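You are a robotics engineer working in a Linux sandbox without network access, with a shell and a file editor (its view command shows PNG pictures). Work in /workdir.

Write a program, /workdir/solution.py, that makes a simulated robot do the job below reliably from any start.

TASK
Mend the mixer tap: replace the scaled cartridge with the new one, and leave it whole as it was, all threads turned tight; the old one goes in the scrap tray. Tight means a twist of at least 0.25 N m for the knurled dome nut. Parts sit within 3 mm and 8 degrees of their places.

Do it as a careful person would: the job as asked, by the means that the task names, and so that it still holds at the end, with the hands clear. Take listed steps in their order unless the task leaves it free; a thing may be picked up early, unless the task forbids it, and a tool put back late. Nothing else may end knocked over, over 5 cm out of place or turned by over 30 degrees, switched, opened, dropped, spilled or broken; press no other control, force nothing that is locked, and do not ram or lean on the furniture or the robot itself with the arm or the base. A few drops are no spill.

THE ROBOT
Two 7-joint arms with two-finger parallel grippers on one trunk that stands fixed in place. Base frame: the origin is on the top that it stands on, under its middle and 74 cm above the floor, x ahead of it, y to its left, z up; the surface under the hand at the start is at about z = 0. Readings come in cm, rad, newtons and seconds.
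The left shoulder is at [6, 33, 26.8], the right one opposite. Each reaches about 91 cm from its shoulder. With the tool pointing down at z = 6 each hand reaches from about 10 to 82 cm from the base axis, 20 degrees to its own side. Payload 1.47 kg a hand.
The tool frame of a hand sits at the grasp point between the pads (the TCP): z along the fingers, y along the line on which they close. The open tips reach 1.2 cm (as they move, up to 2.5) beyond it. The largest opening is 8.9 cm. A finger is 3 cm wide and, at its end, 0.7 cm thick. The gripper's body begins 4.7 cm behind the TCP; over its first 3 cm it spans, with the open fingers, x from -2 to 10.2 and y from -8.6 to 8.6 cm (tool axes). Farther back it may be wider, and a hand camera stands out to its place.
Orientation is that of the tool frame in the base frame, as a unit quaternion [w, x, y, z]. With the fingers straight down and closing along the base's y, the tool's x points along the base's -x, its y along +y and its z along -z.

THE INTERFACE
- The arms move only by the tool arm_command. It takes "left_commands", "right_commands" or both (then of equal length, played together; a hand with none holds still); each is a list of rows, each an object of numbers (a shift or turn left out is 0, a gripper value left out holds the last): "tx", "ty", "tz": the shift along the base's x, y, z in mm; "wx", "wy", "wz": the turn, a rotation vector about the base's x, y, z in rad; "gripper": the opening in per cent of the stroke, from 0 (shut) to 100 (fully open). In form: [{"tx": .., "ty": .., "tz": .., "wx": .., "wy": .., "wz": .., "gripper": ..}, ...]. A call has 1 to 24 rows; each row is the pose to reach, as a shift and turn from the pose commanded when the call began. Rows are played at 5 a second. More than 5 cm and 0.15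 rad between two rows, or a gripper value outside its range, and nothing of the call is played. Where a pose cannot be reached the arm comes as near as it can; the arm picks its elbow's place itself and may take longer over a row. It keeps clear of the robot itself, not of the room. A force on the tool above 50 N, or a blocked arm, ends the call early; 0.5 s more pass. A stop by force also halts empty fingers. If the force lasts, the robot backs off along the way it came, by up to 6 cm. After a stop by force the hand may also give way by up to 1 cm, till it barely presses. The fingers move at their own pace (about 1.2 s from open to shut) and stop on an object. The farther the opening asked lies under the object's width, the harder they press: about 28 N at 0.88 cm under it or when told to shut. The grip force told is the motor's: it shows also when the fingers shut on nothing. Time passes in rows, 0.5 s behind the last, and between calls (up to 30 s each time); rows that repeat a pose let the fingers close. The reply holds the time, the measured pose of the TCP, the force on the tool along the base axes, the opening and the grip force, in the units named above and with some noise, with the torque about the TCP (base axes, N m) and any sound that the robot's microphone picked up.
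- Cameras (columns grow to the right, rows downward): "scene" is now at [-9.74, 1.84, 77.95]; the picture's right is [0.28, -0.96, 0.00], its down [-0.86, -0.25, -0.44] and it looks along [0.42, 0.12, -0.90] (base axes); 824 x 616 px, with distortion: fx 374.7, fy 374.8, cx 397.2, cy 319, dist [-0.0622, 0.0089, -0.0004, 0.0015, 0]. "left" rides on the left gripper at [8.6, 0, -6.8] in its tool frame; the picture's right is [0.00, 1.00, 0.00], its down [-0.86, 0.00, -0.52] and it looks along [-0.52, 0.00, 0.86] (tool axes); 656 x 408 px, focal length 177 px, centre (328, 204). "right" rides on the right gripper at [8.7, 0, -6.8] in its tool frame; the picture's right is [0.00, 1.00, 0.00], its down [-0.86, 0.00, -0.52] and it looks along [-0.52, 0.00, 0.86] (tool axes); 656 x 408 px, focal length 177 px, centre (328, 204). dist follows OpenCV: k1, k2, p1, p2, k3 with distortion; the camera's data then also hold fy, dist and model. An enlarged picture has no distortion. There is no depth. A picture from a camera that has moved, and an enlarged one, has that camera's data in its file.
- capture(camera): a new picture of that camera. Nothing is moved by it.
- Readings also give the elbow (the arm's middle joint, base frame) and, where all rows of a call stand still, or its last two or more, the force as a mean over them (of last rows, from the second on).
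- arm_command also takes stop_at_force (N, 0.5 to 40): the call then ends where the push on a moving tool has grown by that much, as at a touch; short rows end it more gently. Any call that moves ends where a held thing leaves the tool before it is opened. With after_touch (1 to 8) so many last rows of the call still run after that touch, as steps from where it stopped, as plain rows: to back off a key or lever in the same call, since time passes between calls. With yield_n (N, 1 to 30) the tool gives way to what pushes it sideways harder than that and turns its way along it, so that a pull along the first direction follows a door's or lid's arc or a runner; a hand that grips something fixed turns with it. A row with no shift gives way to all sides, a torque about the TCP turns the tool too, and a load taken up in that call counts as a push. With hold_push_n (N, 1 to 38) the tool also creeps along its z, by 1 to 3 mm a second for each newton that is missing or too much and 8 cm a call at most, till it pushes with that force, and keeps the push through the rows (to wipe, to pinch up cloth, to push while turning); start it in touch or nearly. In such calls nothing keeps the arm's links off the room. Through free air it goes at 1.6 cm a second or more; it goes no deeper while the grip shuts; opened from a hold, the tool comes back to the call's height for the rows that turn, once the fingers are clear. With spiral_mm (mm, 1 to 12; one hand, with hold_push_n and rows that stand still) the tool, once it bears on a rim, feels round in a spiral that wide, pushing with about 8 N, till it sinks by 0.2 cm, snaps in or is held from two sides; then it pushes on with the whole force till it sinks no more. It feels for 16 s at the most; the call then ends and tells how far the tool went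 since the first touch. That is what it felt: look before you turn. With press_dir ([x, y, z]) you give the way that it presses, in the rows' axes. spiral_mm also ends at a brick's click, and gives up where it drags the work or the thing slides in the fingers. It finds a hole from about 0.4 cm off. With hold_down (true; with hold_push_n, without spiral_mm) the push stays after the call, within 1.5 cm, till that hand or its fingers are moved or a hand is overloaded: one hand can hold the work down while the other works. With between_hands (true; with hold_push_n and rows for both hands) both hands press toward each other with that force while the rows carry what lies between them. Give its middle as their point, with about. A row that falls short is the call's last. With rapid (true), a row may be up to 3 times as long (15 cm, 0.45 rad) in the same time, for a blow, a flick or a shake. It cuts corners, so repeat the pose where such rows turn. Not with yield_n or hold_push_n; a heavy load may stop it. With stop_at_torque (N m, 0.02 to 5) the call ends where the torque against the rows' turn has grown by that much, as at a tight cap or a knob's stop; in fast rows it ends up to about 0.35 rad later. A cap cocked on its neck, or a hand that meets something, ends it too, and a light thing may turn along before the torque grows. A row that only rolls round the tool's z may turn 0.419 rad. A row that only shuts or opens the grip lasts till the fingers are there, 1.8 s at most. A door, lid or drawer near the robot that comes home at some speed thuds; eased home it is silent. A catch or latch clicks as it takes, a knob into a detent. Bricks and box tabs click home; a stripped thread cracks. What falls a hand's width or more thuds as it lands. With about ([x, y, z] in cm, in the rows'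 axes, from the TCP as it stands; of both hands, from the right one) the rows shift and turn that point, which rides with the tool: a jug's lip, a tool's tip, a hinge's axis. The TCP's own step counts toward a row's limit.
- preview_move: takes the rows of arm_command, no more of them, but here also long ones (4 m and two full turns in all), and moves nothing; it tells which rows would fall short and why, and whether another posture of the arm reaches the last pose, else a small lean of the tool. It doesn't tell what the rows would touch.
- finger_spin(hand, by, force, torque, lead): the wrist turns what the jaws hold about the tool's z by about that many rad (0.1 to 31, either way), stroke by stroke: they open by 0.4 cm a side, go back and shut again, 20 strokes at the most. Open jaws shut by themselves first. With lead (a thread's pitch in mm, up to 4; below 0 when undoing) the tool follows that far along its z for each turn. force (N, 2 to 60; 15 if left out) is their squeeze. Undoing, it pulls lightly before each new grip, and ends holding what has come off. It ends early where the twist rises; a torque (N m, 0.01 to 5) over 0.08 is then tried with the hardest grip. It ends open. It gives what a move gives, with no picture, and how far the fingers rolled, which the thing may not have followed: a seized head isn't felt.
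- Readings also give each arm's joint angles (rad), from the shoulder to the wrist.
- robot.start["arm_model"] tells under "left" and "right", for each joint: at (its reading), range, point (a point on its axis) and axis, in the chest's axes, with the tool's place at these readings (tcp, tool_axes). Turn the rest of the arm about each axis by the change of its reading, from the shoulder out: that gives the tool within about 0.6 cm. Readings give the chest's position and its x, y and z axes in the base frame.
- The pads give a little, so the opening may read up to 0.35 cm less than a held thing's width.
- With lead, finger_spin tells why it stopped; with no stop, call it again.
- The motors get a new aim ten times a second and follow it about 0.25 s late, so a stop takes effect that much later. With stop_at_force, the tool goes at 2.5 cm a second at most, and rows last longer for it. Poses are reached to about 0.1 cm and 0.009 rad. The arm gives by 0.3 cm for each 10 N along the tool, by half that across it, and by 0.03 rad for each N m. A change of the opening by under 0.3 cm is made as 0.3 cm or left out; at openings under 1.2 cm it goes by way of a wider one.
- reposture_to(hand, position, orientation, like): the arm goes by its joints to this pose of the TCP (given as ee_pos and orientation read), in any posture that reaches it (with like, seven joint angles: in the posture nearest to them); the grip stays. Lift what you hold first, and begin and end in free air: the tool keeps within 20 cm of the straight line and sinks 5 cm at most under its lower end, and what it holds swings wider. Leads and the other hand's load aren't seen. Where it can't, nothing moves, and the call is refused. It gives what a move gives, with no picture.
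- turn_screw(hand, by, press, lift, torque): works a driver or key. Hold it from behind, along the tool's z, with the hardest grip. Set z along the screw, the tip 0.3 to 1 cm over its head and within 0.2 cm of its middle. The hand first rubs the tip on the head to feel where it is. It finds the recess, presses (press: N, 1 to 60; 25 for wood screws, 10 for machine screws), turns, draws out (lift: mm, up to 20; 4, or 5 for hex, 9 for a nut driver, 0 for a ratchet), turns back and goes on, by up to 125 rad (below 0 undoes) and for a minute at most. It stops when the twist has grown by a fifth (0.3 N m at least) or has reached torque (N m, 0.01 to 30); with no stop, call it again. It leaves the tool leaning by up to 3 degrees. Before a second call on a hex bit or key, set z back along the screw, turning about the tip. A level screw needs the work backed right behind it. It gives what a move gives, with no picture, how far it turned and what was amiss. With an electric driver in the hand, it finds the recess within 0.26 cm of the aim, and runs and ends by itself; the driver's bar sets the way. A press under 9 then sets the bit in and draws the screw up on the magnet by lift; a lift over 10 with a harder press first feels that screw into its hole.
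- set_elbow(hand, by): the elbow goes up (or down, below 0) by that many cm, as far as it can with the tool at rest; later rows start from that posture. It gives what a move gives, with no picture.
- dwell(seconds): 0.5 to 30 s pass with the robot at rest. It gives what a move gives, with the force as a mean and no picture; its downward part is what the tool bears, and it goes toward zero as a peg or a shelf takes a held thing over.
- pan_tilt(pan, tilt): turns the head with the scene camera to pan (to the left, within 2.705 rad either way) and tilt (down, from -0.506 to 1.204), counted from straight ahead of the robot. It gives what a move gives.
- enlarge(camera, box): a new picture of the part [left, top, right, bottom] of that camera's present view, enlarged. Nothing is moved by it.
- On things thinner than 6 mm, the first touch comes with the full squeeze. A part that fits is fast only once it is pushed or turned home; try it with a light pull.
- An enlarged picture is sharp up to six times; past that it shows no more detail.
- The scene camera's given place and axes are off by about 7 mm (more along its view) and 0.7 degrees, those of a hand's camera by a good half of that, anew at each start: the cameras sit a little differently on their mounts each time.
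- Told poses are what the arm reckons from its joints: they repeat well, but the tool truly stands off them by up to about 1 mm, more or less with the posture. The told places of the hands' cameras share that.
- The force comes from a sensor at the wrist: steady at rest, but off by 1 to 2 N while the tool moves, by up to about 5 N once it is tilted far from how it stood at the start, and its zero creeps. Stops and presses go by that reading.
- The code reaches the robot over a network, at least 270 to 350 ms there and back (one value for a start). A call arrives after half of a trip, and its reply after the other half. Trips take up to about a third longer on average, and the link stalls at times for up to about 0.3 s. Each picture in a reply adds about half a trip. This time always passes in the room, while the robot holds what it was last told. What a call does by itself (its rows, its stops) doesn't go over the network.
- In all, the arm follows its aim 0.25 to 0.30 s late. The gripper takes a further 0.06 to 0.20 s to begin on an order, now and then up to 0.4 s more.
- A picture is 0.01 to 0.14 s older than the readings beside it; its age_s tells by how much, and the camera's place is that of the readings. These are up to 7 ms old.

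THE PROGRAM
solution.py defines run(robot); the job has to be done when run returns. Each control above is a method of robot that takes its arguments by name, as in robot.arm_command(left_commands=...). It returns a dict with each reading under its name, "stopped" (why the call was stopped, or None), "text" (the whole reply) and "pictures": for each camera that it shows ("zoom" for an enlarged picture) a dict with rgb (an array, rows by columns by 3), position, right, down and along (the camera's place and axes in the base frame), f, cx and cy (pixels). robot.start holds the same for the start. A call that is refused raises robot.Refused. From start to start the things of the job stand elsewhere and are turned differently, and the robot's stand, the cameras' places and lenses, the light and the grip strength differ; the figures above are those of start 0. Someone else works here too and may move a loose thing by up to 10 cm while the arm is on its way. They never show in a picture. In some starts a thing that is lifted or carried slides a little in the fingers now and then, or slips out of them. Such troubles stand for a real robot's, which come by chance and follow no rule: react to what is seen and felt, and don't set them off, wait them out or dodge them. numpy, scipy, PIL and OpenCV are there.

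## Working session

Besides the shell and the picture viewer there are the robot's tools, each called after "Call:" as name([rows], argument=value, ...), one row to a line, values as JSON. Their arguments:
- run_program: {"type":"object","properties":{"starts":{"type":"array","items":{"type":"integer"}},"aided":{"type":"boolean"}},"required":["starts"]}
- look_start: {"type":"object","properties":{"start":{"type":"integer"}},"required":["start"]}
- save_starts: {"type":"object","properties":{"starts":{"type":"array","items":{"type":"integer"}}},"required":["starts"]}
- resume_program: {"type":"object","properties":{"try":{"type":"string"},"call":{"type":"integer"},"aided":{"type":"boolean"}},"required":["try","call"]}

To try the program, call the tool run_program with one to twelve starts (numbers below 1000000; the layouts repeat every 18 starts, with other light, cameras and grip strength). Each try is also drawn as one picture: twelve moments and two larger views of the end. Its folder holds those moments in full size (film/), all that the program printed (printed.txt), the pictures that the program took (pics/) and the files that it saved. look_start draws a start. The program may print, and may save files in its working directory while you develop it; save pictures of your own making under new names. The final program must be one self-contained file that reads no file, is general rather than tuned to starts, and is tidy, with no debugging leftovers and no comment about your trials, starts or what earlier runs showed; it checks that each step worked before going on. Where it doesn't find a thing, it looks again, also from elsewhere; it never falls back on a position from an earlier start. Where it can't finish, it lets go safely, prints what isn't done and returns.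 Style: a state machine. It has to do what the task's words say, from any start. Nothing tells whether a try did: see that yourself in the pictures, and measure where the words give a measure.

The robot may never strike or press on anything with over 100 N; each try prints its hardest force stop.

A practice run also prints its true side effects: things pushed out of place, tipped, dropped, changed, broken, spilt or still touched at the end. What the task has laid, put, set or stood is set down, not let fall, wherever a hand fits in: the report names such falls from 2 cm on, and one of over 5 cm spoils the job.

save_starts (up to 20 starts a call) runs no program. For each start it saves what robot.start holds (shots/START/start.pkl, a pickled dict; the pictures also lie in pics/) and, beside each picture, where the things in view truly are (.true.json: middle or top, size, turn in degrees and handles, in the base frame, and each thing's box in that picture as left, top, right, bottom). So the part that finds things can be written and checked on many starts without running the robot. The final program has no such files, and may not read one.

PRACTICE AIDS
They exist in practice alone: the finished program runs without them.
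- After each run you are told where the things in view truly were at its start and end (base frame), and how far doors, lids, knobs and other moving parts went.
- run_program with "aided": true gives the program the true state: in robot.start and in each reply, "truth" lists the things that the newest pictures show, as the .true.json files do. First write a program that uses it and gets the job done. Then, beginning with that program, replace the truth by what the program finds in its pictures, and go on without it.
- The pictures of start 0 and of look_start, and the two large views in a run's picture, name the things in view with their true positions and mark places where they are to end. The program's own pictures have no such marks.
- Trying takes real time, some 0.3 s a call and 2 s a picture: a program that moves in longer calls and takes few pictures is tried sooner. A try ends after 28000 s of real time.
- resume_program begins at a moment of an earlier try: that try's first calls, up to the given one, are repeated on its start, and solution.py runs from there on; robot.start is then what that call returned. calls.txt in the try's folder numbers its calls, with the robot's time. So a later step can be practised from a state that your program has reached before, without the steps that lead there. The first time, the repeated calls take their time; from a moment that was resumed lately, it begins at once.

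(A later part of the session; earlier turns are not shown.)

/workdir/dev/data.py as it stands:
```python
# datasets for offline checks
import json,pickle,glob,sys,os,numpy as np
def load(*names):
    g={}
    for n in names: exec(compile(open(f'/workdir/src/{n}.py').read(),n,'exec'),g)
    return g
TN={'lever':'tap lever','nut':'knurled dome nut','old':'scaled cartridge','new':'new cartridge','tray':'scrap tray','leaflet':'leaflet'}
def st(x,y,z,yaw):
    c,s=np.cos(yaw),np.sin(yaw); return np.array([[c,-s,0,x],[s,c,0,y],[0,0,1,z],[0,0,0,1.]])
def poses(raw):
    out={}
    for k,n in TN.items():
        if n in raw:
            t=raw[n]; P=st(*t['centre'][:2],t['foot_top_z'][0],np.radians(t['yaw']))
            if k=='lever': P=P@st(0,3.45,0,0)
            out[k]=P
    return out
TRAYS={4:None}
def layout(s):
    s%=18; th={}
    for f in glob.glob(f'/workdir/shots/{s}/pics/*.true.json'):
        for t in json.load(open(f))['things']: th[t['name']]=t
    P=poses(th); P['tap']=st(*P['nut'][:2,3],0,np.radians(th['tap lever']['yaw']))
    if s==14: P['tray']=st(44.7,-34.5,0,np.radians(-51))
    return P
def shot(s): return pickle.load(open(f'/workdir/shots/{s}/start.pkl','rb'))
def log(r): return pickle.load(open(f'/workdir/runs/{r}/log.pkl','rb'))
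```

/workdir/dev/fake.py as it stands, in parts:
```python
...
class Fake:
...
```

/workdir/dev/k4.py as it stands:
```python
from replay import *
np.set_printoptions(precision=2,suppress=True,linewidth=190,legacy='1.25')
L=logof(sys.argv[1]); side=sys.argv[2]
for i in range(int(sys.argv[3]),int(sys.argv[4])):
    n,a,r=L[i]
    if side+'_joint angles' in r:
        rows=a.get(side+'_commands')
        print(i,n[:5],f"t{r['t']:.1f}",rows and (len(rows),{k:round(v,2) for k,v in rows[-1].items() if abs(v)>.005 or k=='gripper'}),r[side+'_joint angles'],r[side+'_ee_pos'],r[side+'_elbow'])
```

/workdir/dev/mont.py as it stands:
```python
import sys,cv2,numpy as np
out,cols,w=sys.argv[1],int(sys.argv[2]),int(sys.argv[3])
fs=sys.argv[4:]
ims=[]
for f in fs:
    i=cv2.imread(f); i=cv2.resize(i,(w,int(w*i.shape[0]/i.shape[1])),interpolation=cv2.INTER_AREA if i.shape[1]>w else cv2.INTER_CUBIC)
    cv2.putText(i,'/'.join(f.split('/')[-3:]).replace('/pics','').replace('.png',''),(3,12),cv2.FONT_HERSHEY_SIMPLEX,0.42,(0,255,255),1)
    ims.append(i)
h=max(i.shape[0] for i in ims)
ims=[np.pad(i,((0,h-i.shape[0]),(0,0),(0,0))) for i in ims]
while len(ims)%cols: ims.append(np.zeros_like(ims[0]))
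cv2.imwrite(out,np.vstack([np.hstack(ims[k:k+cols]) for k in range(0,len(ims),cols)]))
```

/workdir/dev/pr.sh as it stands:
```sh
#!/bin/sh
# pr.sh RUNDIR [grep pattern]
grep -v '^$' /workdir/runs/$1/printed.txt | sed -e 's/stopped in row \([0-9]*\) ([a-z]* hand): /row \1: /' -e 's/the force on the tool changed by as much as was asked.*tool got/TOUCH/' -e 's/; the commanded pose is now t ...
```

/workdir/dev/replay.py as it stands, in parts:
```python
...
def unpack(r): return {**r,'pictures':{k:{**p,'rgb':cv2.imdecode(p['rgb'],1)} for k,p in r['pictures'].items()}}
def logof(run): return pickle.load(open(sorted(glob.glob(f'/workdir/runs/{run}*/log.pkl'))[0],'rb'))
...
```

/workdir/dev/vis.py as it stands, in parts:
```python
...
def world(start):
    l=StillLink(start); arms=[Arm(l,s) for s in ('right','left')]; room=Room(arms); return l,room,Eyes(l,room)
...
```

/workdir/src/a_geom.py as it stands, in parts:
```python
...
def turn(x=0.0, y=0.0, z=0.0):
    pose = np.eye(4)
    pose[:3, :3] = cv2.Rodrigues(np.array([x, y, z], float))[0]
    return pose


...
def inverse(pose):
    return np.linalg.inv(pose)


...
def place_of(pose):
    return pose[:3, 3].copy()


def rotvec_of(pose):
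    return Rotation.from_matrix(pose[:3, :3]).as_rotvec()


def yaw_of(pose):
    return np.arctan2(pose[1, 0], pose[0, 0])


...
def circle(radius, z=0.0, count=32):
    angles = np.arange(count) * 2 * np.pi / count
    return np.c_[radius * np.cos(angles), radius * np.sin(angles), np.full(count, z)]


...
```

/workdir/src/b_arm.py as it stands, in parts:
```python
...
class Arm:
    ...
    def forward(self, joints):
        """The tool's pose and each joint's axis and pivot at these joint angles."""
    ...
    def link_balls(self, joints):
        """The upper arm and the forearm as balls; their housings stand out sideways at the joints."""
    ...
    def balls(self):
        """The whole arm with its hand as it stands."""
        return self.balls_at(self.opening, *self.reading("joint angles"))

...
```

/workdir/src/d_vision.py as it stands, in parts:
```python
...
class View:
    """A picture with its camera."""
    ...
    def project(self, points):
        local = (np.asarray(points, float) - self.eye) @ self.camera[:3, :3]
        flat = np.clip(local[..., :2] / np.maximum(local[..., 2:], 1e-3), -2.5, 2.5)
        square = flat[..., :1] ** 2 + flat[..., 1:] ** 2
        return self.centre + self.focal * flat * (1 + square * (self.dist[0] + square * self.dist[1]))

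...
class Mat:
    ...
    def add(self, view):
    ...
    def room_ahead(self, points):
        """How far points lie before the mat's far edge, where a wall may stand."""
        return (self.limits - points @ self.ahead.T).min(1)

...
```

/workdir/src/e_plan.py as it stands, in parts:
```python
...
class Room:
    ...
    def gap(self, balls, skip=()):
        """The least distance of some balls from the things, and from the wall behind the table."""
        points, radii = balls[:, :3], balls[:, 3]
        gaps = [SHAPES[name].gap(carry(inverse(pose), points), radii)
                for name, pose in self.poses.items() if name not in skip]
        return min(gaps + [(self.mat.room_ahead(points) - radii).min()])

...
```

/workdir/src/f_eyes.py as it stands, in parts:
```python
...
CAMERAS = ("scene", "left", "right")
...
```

```bash
cd /workdir/dev; cat > drift.py <<'E'
from vis import *
import replay
def moves(name):
    L=replay.logof(name); st=replay.unpack(L[0][2]); l,room,eyes=world(st); prev=st; out=[]
    for i,(n,a,r) in enumerate(L):
        if n=='arm_command' and not r.get('stopped'):
            arm=room.arms['left_commands' in a]; rows=a[arm.side+'_commands']
            j0,j1=np.array(prev[arm.side+'_joint angles']),np.array(r[arm.side+'_joint angles'])
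            if len(rows)>=5 and np.abs(j1-j0)[:6].max()>.4:
                T=arm.forward(j0)[0]; ps=[]
                for w in rows:
                    P=turn(w['wx'],w['wy'],w['wz'])@T; P[:3,3]=T[:3,3]+np.array([w['tx'],w['ty'],w['tz']])/10; ps.append(P)
                out.append((name,i,arm,j0,j1,ps))
        if 'left_ee_pos' in r: prev=r
    return out
def sim(arm,j,ps,W=np.ones(7),pull=0,rest=None):
    j=j.copy()
    for P in ps:
        for _ in range(2):
            pose,axes,piv=arm.forward(j); miss=np.r_[P[:3,3]-pose[:3,3],20*rotvec_of(P@inverse(pose))]
            J=np.c_[np.cross(axes,pose[:3,3]-piv),20*axes].T
            j+=W*(J.T@np.linalg.solve(J*W@J.T+.3*np.eye(6),miss))
    return j
if __name__=='__main__':
    M=sum((moves(n) for n in sys.argv[1:]),[]); pickle.dump([(n,i,a.side,j0,j1,ps) for n,i,a,j0,j1,ps in M],open('moves.pkl','wb'))
    E=np.array([(j1[2]-j0[2],sim(a,j0,ps)[2]-j0[2]) for n,i,a,j0,j1,ps in M])
    print(len(M),'rms drift',E[:,0].std(),'rms err',(E[:,0]-E[:,1]).std(),'max',np.abs(E[:,0]-E[:,1]).max())
    for k in np.argsort(-np.abs(E[:,0]-E[:,1]))[:8]: print(M[k][:2],E[k],M[k][3],M[k][4])
    for k in np.argsort(-np.abs(E[:,0]))[:8]: print(M[k][:2],E[k])
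E
python drift.py 027_start15 027_start7 018_start16 021_start13 022_start10 | cut -c1-200
```

```text
161 rms drift 0.521003033903228 rms err 0.03200470678756173 max 0.2291863793648406
('027_start7', 251) [-0.23 -0.46] [-0.23 -0.24 -0.17  3.09 -0.52 -0.1   3.07] [ 0.19 -0.46 -0.41  2.82 -0.65  0.67  1.7 ]
('027_start7', 252) [-1.46 -1.34] [ 0.19 -0.46 -0.41  2.82 -0.65  0.67  1.7 ] [ 0.85 -0.91 -1.87  2.5  -2.75 -0.36  1.17]
('027_start7', 264) [1.28 1.4 ] [ 1.18 -1.06 -2.37  2.18 -2.68 -0.71  0.69] [ 0.51  0.47 -1.09  2.08 -2.62 -0.91  2.6 ]
('027_start15', 256) [0.48 0.38] [ 0.65 -0.24 -0.15  3.01  1.83  0.89 -2.74] [ 0.65 -0.18  0.33  2.52  0.26  0.87 -2.15]
('027_start7', 246) [0.42 0.51] [-0.15 -0.45 -0.26  3.16 -0.48  0.05  3.01] [-0.46 -0.07  0.15  3.1  -0.25 -0.27  2.89]
('018_start16', 40) [-0.32 -0.26] [ 1.14  0.01  0.13  1.97 -0.    1.16 -1.5 ] [ 0.87  0.39 -0.18  1.22  0.07  1.54 -1.51]
('027_start7', 38) [-0.06 -0.12] [ 0.26 -0.89  0.    2.67  0.01  1.36  1.74] [ 0.35  0.34 -0.06  1.29  0.02  1.52  0.7 ]
('022_start10', 53) [-0.21 -0.15] [ 1.18 -0.03  0.11  2.21  0.01  0.96 -0.28] [ 1.09  0.31 -0.1   1.73  0.04  1.1  -0.02]
('027_start7', 252) [-1.46 -1.34]
('027_start7', 264) [1.28 1.4 ]
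('027_start7', 341) [0.97 0.94]
('021_start13', 83) [-0.96 -0.92]
('021_start13', 79) [0.95 0.95]
('021_start13', 92) [-0.95 -0.93]
('027_start7', 339) [-0.95 -0.95]
('027_start7', 163) [0.95 0.95]
```

```bash
cd /workdir/dev; cat > q1.py <<'E'
from vis import *
import replay
L=replay.logof('027_start15'); st=replay.unpack(L[0][2]); l,room,eyes=world(st)
for c in CAMERAS: room.mat.add(View(st['pictures'][c]))
arm=room.arms[0]; print(room.mat.limits)
for i,(n,a,r) in enumerate(L):
    if r.get('stopped') and 'blocked' in r['stopped']:
        j=np.array(r['right_joint angles']); b=arm.link_balls(j); g=room.mat.room_ahead(b[:,:3])-b[:,3]; k=g.argmin()
        print(i,j,k,b[k,:3],round(g[k],1),r['right_elbow'],r['stopped'][-30:])
print(L[220][2]['text'][:300]); print([l for l in L[220][2]['text'].splitlines() if 'block' in l or 'back' in l])
v=View(st['pictures']['scene']); im=np.ascontiguousarray(v.rgb[...,::-1])
d=room.mat.ahead[0]; pts=np.array([d*room.mat.limits[0]+s*np.array([d[1],-d[0],0]) for s in np.arange(-60,60,1.)])
for u in v.project(pts): cv2.circle(im,tuple(np.round(u).astype(int)),1,(0,0,255),-1)
cv2.imwrite('m.png',im)
E
python q1.py | cut -c1-220
```

```text
[ 52.33  73.42  89.51  99.5  108.14 109.42 103.59]
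220 [ 1.39 -0.71 -0.73  2.99  1.02  0.3  -1.91] 7 [ 10.71 -53.57  48.76] 1.1 [6.5, -49.41, 51.6] d pose is now the measured one
226 [ 1.38 -0.79 -0.67  3.01  1.06  0.27 -1.87] 7 [ 10.32 -54.92  47.49] 0.4 [5.91, -51.2, 50.39] d pose is now the measured one
232 [ 1.33 -0.85 -0.58  3.01  1.04  0.29 -1.77] 7 [  8.93 -55.73  46.85] 0.8 [4.19, -52.19, 49.52] d pose is now the measured one
238 [ 1.25 -0.88 -0.46  3.    1.09  0.34 -1.74] 7 [  6.98 -55.93  46.81] 2.0 [2.0, -52.4, 49.11] d pose is now the measured one
303 [ 1.24 -1.05 -0.07  2.99 -0.88  1.34  1.85] 7 [  4.92 -57.05  45.45] 2.7 [-1.1, -54.71, 45.91] d pose is now the measured one
311 [ 1.23 -1.24 -0.23  3.02 -0.93  1.3   1.57] 7 [  4.27 -60.58  39.61] 0.7 [-1.51, -57.98, 41.12] d pose is now the measured one
320 [ 1.17 -1.24 -0.2   3.03 -0.89  1.25  1.51] 7 [  2.45 -60.23  39.98] 2.2 [-3.2, -57.41, 41.19] d pose is now the measured one
328 [ 1.13 -1.34 -0.44  3.   -0.88  1.21  1.06] 7 [  1.32 -61.88  35.29] 1.8 [-3.7, -58.82, 38.0] d pose is now the measured one
336 [ 1.09 -1.34 -0.47  2.99 -0.84  1.18  0.85] 7 [  0.34 -61.74  35.15] 2.6 [-4.48, -58.51, 38.02] d pose is now the measured one
345 [ 1.06 -1.29 -0.51  2.95 -0.78  1.16  0.68] 8 [  5.45 -56.19  38.73] 2.9 [-4.8, -57.82, 39.2] d pose is now the measured one
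353 [ 1.04 -1.27 -0.53  2.93 -0.72  1.15  0.5 ] 9 [ 10.81 -51.01  41.92] 2.8 [-5.1, -57.41, 39.7] d pose is now the measured one
361 [ 1.04 -1.24 -0.55  2.9  -0.66  1.14  0.32] 9 [ 11.19 -51.01  42.47] 2.5 [-4.9, -57.01, 40.61] d pose is now the measured one
369 [ 1.03 -1.19 -0.56  2.88 -0.6   1.14  0.15] 9 [ 11.48 -50.75  43.3 ] 2.5 [-4.79, -56.41, 41.69] d pose is now the measured one
377 [ 1.03 -1.14 -0.56  2.84 -0.55  1.15 -0.03] 9 [ 12.09 -50.31  44.4 ] 2.4 [-4.3, -55.69, 43.11] d pose is now the measured one
385 [ 1.12 -1.09 -0.62  2.77 -0.54  1.2  -0.23] 9 [ 14.66 -50.04  45.15] 0.8 [-1.6, -55.9, 44.3] d pose is now the measured one
393 [ 1.08 -1.04 -0.59  2.77 -0.5   1.19 -0.3 ] 9 [ 14.1  -49.35  46.1 ] 1.7 [-2.31, -54.8, 45.3] d pose is now the measured one
t: 365.7
left_ee_pos: [24.38, 51.32, 38.02]
left_orientation: [0.0, 0.924, 0.383, 0.002]
left_ft_force: [0.2, -0.1, 0.1]
left_moment: [-0.01, 0.04, 0.01]
left_grip_width: 8.88
left_grasp_force: 0.1
left_joint angles: [0.606, -1.124, -0.599, 2.147, -0.588, 1.969, 0.85]
left_elbow: [-12.49, 49.4, 43.4
['stopped in row 20 (right hand): the arm was blocked (forearm on something outside); the commanded pose is now the measured one']
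```

View /workdir/dev/m.png

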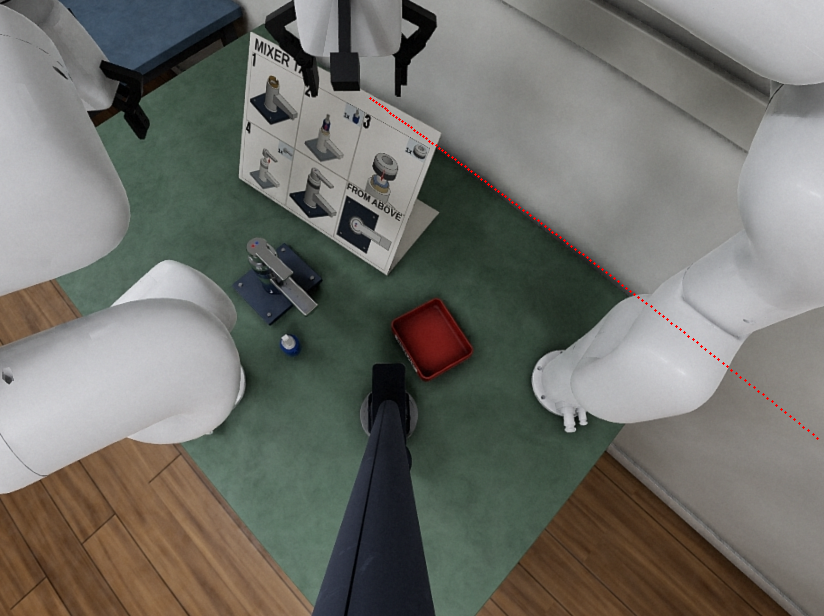

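```bash
cd /workdir; ls shots | tr '\n' ' '; python dev/mont.py dev/m.png 5 320 $(for n in 1 4 6 7 8 9 11 13 14 16 17; do ls shots/$n/pics/*scene.png | head -1; done) runs/023_start32/film/*0*.png 2>&1 | tail -2; ls runs/023_start32/film | head -3; ls runs/023_start32/pics | head -3
```

```text
0 1 10 11 12 13 14 15 16 17 2 3 4 5 6 7 8 9 00_0s.png
01_34s.png
02_58s.png
000_left.json
000_left.png
000_right.json
```

Call:
save_starts(starts=[33,51,69,87,22,40,58,25,43,61])

```text
shots/33: start.pkl, pics/000_scene.true.json, pics/000_right.true.json, pics/000_left.true.json
shots/51: start.pkl, pics/000_scene.true.json, pics/000_right.true.json, pics/000_left.true.json
shots/69: start.pkl, pics/000_scene.true.json, pics/000_right.true.json, pics/000_left.true.json
shots/87: start.pkl, pics/000_scene.true.json, pics/000_right.true.json, pics/000_left.true.json
shots/22: start.pkl, pics/000_scene.true.json, pics/000_right.true.json, pics/000_left.true.json
shots/40: start.pkl, pics/000_scene.true.json, pics/000_right.true.json, pics/000_left.true.json
shots/58: start.pkl, pics/000_scene.true.json, pics/000_right.true.json, pics/000_left.true.json
shots/25: start.pkl, pics/000_scene.true.json, pics/000_right.true.json, pics/000_left.true.json
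shots/43: start.pkl, pics/000_scene.true.json, pics/000_right.true.json, pics/000_left.true.json
shots/61: start.pkl, pics/000_scene.true.json, pics/000_right.true.json, pics/000_left.true.json
```

```bash
cd /workdir; python dev/mont.py dev/m.png 5 310 $(for n in 15 33 51 69 87 4 22 40 58 1 7 25 43 61 8 6 9 11 13 14; do ls shots/$n/pics/*scene.png | head -1; done)
```

```text
(no output)
```

View /workdir/dev/m.png

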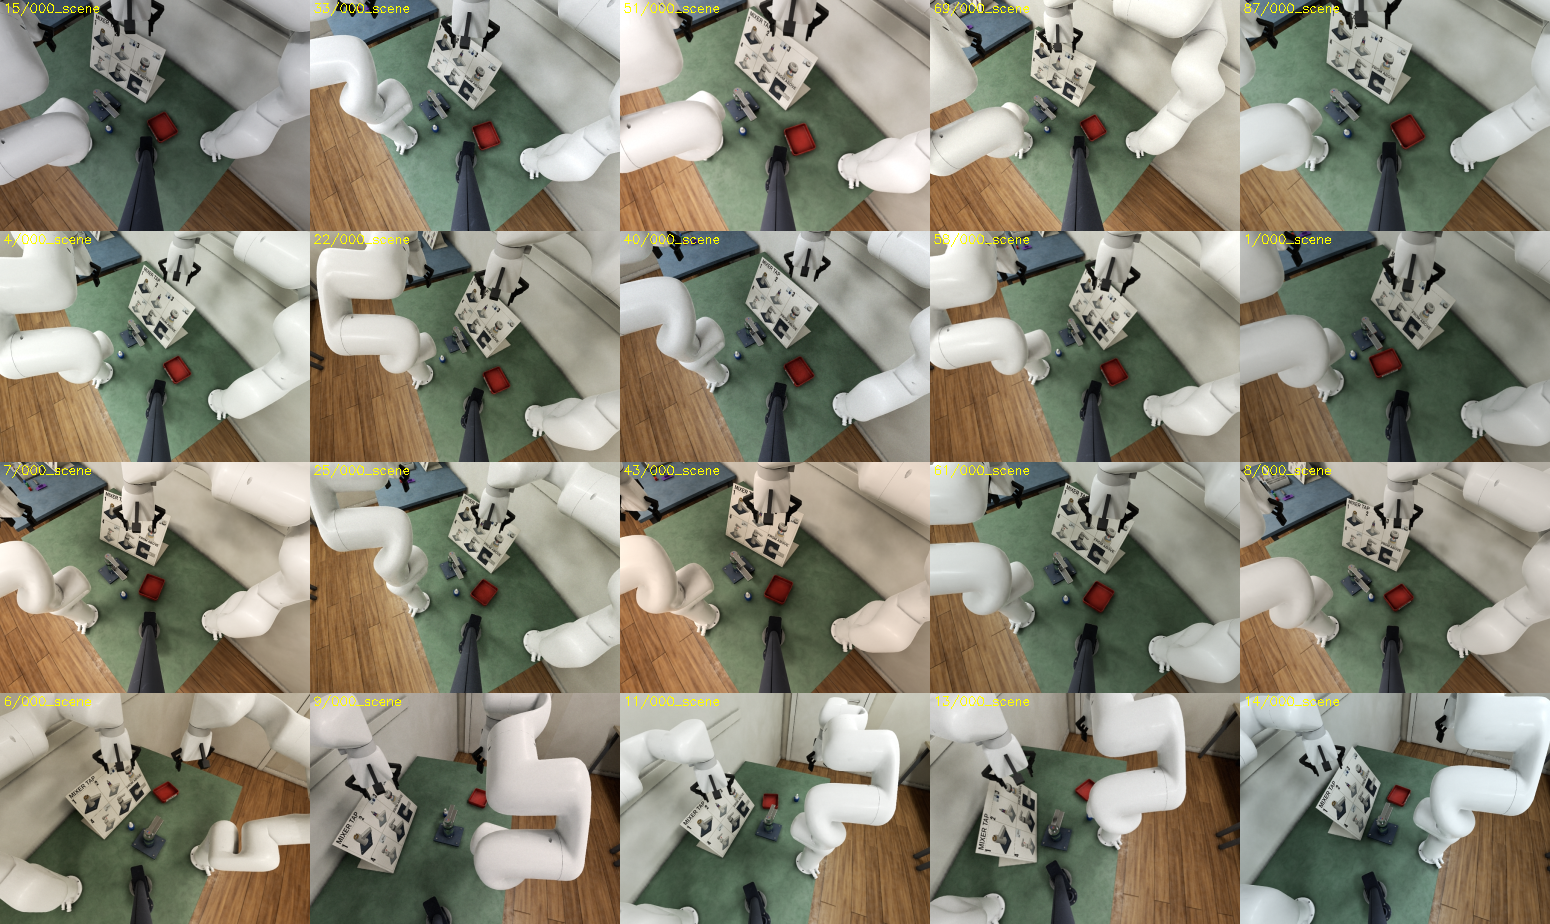

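```bash
cd /workdir; P='plan|TOPPL|ERECT|FAILED|Setb|took|lowered|seek|cannot|load|thud|left the|calibrated'; dev/pr.sh 027_start6 "$P" | tail -n +8 | cut -c1-140 | head -70
```

```text
[58 t98]   lowered lever to [ 37.4  -30.76   0.  ] left -0.03
[61 t101] plan ['nut back', 'lever side', 'new side2', 'new side', 'lever back']
[69 t115]  right took nut lean 0 roll -0.3 w 5.2 square True
[124 t217]   load nut seen True at [24.02  7.16  7.55] yaw 96 tilt 0 | err [0.02 0.05 0.04] -0deg truetilt 0
[127 t223]   lowered nut to [24.  7.  0.] left 0.03
[139 t244]  right took nut lean 60 roll -1.9 w 5.27 square False
[148 t261] TOPPLED nut back at [ 37.16 -42.55  10.31] yaw 62 tilt 129 | err [ 14.04 -50.02   7.03] -0deg truetilt 0 BAD
[156 t261]   seek nut merit 0.54
[183 t304]   calibrated left 8 tap [19.8  -8.57 -0.  ] 45.2 None None [ 0.2  -0.    0.32] [-0.41 -0.08 -0.02]
[194 t312]   seek nut merit 0.43
[206 t324]   seek nut merit 0.50
[218 t336]   seek nut merit 0.48
[231 t350]   seek nut merit 0.45
[243 t362]   seek nut merit 0.48
[251 t362] Setback the dome nut is not where it was seen
[264 t379]   seek nut merit 0.44
[276 t392]   seek nut merit 0.45
[288 t404]   seek nut merit 0.40
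[320 t436]   seek nut merit 0.53
[325 t455] Setback the dome nut lies where no hand can take it
[329 t462] Setback the dome nut lies where no hand can take it
[333 t470] Setback the dome nut lies where no hand can take it
[337 t477] Setback the dome nut lies where no hand can take it
[337 t477] FAILED nut
[338 t477] cannot topple lever side
[349 t488] Setback the lever lies where no hand can take it
[360 t499] Setback the lever lies where no hand can take it
[371 t509] Setback the lever lies where no hand can take it
[382 t520] Setback the lever lies where no hand can take it
[393 t530] Setback the lever lies where no hand can take it
[393 t530] FAILED lever
[394 t530] cannot topple new side2
[403 t548]  left took new lean 0 roll -0.5 w 0.99 square True
[410 t555]   load new seen True at [20.03 13.    7.51] yaw 35 tilt 0
[413 t561]   lowered new to [20. 13.  0.] left 0.03
[431 t592]  left took new lean 7 roll 0.0 w 0.99 square False
[437 t599]   load new seen True at [ 38.08 -10.98   7.45] yaw 36 tilt 0
[440 t605]   lowered new to [ 38. -11.   0.] left 0.04
[457 t638]  left took new lean 0 roll 0.0 w 0.99 square True
[463 t644]   load new seen True at [26.02  5.    7.57] yaw 36 tilt 0
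[466 t649]   lowered new to [26.  5.  0.] left 0.12
[481 t678]  left took new lean 0 roll 0.0 w 0.99 square True
[488 t684]   load new seen True at [ 39.96 -12.82   7.6 ] yaw 37 tilt 3
[491 t690]   lowered new to [ 40. -13.   0.] left 0.24
[508 t723]  left took new lean 0 roll 0.0 w 0.99 square True
[514 t729]   load new seen True at [28.05  2.98  7.52] yaw 36 tilt 0
[517 t735]   lowered new to [28.  3.  0.] left 0.06
[532 t764]  left took new lean 0 roll 0.0 w 0.99 square True
[538 t769]   load new seen True at [ 40.02 -14.98   7.58] yaw 35 tilt 0
[541 t775]   lowered new to [ 40. -15.   0.] left 0.08
[549 t790] Setback the new cartridge cannot be got into the right grip
[559 t809]  left took new lean 0 roll 0.0 w 0.99 square True
[565 t815]   load new seen True at [27.99  3.05  7.6 ] yaw 36 tilt 0
[568 t821]   lowered new to [28.  3.  0.] left 0.12
[583 t850]  left took new lean 0 roll 0.0 w 0.99 square True
[589 t856]   load new seen True at [ 40.01 -14.92   7.57] yaw 35 tilt 2
[592 t862]   lowered new to [ 40. -15.   0.] left 0.15
[610 t897]  left took new lean 0 roll 0.0 w 0.99 square True
[616 t902]   load new seen True at [28.01  2.99  7.61] yaw 36 tilt 0
[619 t908]   lowered new to [28.  3.  0.] left 0.08
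[634 t937]  left took new lean 0 roll 0.0 w 0.99 square True
[640 t942]   load new seen True at [ 40.03 -14.96   7.53] yaw 35 tilt 0
[643 t948]   lowered new to [ 40. -15.   0.] left 0.05
[660 t985]  left took new lean 0 roll 0.0 w 0.99 square True
[666 t991]   load new seen True at [28.01  2.97  7.53] yaw 36 tilt 0
[669 t996]   lowered new to [28.  3.  0.] left 0.07
[684 t1025]  left took new lean 0 roll 0.0 w 0.99 square True
[690 t1031]   load new seen True at [ 39.94 -14.97   7.48] yaw 35 tilt 0
[693 t1037]   lowered new to [ 40. -15.   0.] left 0.04
[701 t1052] Setback the new cartridge cannot be got into the right grip
```

```bash
cd /workdir; dev/pr.sh 027_start6 | awk -F'[][ ]' '$2>=148 && $2<=195' | cut -c1-190;  dev/pr.sh 027_start6 | awk -F'[][ ]' '$2>=318 && $2<=327' | cut -c1-190; cd dev; python k4.py 027_start6 right 145 170 | cut -c1-220
```

```text
[148 t261] TOPPLED nut back at [ 37.16 -42.55  10.31] yaw 62 tilt 129 | err [ 14.04 -50.02   7.03] -0deg truetilt 0 BAD
[148 t261] == take_stock cpu 18
[153 t261]   examine nut right merit 0.54 at [ 33.24 -23.85   2.43] yaw 90 tilt 175
[154 t261]   examine nut scene merit 0.19 at [25.36 -5.65  3.62] yaw -42 tilt 90
[155 t261]   examine nut right merit 0.41 at [28.1  -3.39  0.13] yaw -90 tilt 0
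[156 t261]   examine nut scene merit 0.18 at [ 0.01 32.95  2.62] yaw -30 tilt 90
[156 t261]   seek nut merit 0.54
[157 t261]   examine nut right merit 0.66 at [ 31.13 -22.89  -0.07] yaw -180 tilt 5
[183 t304]   calibrated left 8 tap [19.8  -8.57 -0.  ] 45.2 None None [ 0.2  -0.    0.32] [-0.41 -0.08 -0.02]
[187 t312]   examine nut left merit 0.01 at [ 33.38 -19.91   2.62] yaw 138 tilt 90
[191 t312]   examine nut right merit 0.43 at [ 34.76 -23.33   2.49] yaw 90 tilt 175
[192 t312]   examine nut left merit 0.19 at [31.47 -1.4   2.6 ] yaw -16 tilt 90
[193 t312]   examine nut right merit 0.28 at [25.8  -9.68  3.57] yaw 45 tilt 174
[194 t312]   examine nut scene merit 0.27 at [ 40.97 -42.88   2.55] yaw 135 tilt 180
[194 t312]   seek nut merit 0.43
[195 t312]   examine nut right merit 0.46 at [ 33.13 -22.4    2.33] yaw 90 tilt 175
[318 t436]   examine nut left merit 0.18 at [-1.36 33.85  2.61] yaw 12 tilt 90
[319 t436]   examine nut scene merit 0.53 at [ 40.53 -42.3    2.56] yaw -45 tilt 180
[320 t436]   examine nut left merit 0.15 at [17.32 51.83  2.57] yaw -75 tilt 180
[320 t436]   seek nut merit 0.53
[321 t436]   examine nut right merit 0.85 at [ 40.69 -43.79   2.65] yaw -45 tilt 180
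[325 t455] Setback the dome nut lies where no hand can take it
[325 t455] == take_stock cpu 76
145 arm_c t257.6 (3, {'tz': -75.0}) [-0.269, 0.853, -0.019, 1.456, -0.024, 2.056, 0.18] [39.81, -43.67, 9.29] [30.59, -39.89, 42.09]
146 arm_c t259.1 (1, {'gripper': 79.44}) [-0.269, 0.853, -0.019, 1.457, -0.024, 2.056, 0.18] [39.77, -43.65, 9.29] [30.59, -39.89, 42.09]
147 arm_c t260.6 (3, {'tx': 41.05, 'ty': -10.48, 'tz': 15.16}) [-0.267, 0.99, -0.021, 1.159, -0.023, 2.217, 0.175] [43.89, -44.73, 10.76] [32.4, -40.29, 38.51]
158 arm_c t277.0 None [-0.267, 0.99, -0.021, 1.161, -0.023, 2.217, 0.175] [43.85, -44.72, 10.74] [32.4, -40.29, 38.51]
159 arm_c t279.1 None [-0.267, 0.99, -0.021, 1.161, -0.023, 2.217, 0.175] [43.86, -44.72, 10.74] [32.4, -40.29, 38.51]
160 repos t280.5 None [-0.267, 0.99, -0.021, 1.161, -0.023, 2.217, 0.175] [43.85, -44.73, 10.74] [32.4, -40.29, 38.51]
161 arm_c t281.6 None [-0.267, 0.99, -0.021, 1.161, -0.023, 2.217, 0.175] [43.85, -44.72, 10.74] [32.4, -40.29, 38.51]
165 arm_c t286.0 None [-0.267, 0.99, -0.021, 1.159, -0.023, 2.218, 0.175] [43.85, -44.73, 10.74] [32.4, -40.29, 38.51]
166 repos t287.2 None [-0.267, 0.99, -0.021, 1.161, -0.023, 2.217, 0.175] [43.85, -44.72, 10.74] [32.4, -40.29, 38.51]
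167 arm_c t288.2 None [-0.267, 0.99, -0.021, 1.161, -0.023, 2.217, 0.175] [43.85, -44.72, 10.74] [32.4, -40.29, 38.51]
```

View /workdir/runs/027_start6/film.png

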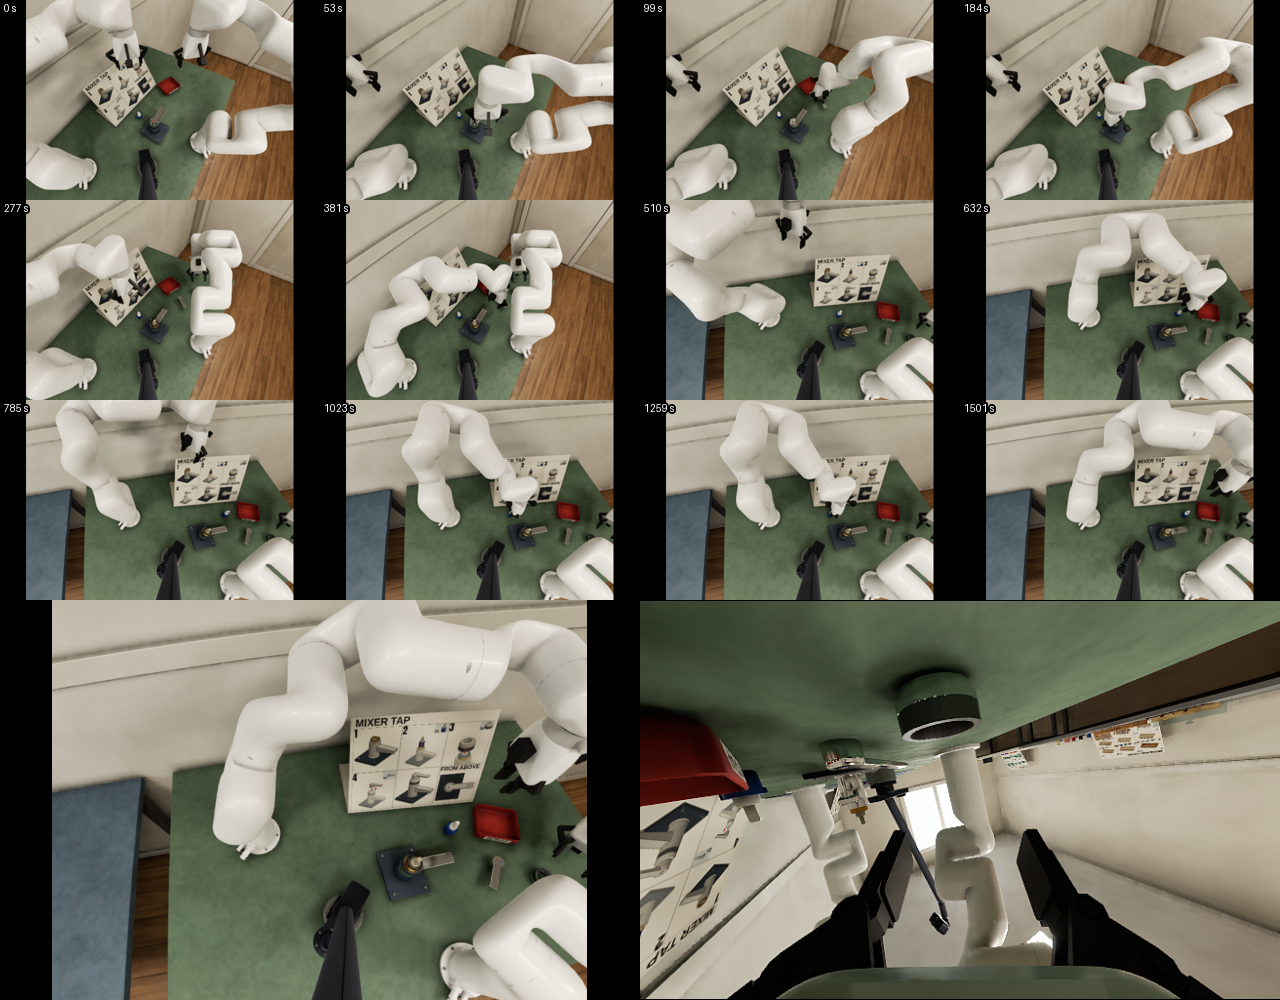

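```bash
cd /workdir/dev; cat > q1.py <<'E'
from fake import *
for n in range(18):
    st=shot(n); l,room,eyes=world(st)
    for c in CAMERAS: room.mat.add(View(st['pictures'][c]))
    f=Fake(n); print(n,room.mat.limits.round(0),{k:(round(room.mat.room_ahead(place_of(f.true[k])[None])[0]),int(-45+15*np.argmin(room.mat.limits-place_of(f.true[k])@room.mat.ahead.T))) for k in('tap','tray','new')},round(np.degrees(yaw_of(f.true['tap']))),[round(room.gap(a.balls()),1) for a in room.arms])
E
python q1.py
```

```text
0 [ 77.  80.  77.  69.  88. 103. 111.] {'tap': (51, 0), 'tray': (50, 0), 'new': (56, 0)} 0 [30.0, 29.0]
1 [ 58.  77.  91. 100. 110. 113. 109.] {'tap': (50, -45), 'tray': (50, -45), 'new': (61, -45)} -45 [18.7, 47.9]
2 [ 84.  84.  78.  67.  85.  97. 103.] {'tap': (49, 0), 'tray': (48, 0), 'new': (56, 0)} 0 [27.6, 28.5]
3 [ 86.  88.  83.  72.  89. 101. 107.] {'tap': (50, 0), 'tray': (43, 0), 'new': (57, 0)} 0 [26.1, 26.4]
4 [ 58.  76.  91. 100. 110. 113. 109.] {'tap': (50, -45), 'tray': (42, -45), 'new': (63, -45)} -45 [16.5, 49.3]
5 [106. 101.  89.  72.  82.  87.  86.] {'tap': (48, 0), 'tray': (54, 0), 'new': (42, 0)} 0 [26.7, 25.5]
6 [ 87.  97. 102. 100.  91.  77.  57.] {'tap': (49, 45), 'tray': (33, -45), 'new': (36, 45)} 45 [34.4, 17.5]
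7 [ 57.  75.  91. 100. 110. 113. 108.] {'tap': (49, -45), 'tray': (39, -45), 'new': (54, -45)} -45 [17.6, 38.4]
8 [ 57.  73.  89. 100. 110. 113. 109.] {'tap': (49, -45), 'tray': (38, -45), 'new': (49, -45)} -45 [17.1, 44.1]
9 [108. 112. 110. 100.  91.  77.  58.] {'tap': (50, 45), 'tray': (48, -45), 'new': (44, 45)} 45 [51.0, 17.7]
10 [86. 85. 79. 66. 83. 94. 99.] {'tap': (48, 0), 'tray': (42, 0), 'new': (56, 0)} 0 [20.3, 27.3]
11 [109. 113. 109. 100.  91.  76.  57.] {'tap': (49, 45), 'tray': (42, 45), 'new': (37, -45)} 45 [38.7, 17.5]
12 [100.  97.  87.  72.  84.  90.  91.] {'tap': (49, 0), 'tray': (51, 0), 'new': (44, 0)} 0 [29.3, 25.6]
13 [ 90. 100. 103. 100.  91.  76.  57.] {'tap': (49, 45), 'tray': (36, -45), 'new': (55, -45)} 45 [28.5, 18.4]
14 [ 97. 104. 105. 100.  91.  76.  57.] {'tap': (49, 45), 'tray': (41, -45), 'new': (56, -45)} 45 [29.9, 15.0]
15 [ 52.  73.  90. 100. 108. 109. 104.] {'tap': (49, -45), 'tray': (38, -45), 'new': (56, -45)} -45 [13.3, 46.4]
16 [ 57.  76.  91. 100. 106. 105.  98.] {'tap': (49, -45), 'tray': (44, -45), 'new': (64, -45)} -45 [17.4, 26.9]
17 [ 86.  85.  79.  68.  85.  96. 101.] {'tap': (50, 0), 'tray': (44, 0), 'new': (46, 0)} 0 [24.5, 25.6]
```

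```bash
cd /workdir; ls; wc -l src/*.py; cat dev/build.sh
```

```text
dev
pics
runs
shots
solution.py
src
start0
  224 src/a_geom.py
  234 src/b_arm.py
  111 src/c_parts.py
  310 src/d_vision.py
  288 src/e_plan.py
  159 src/f_eyes.py
  392 src/g_hands.py
  261 src/h_job.py
 1979 total
#!/bin/sh
# build.sh [extra dev files...]
cd /workdir; cat src/*.py "$@" > solution.py; python -m py_compile solution.py && rm -rf __pycache__
```

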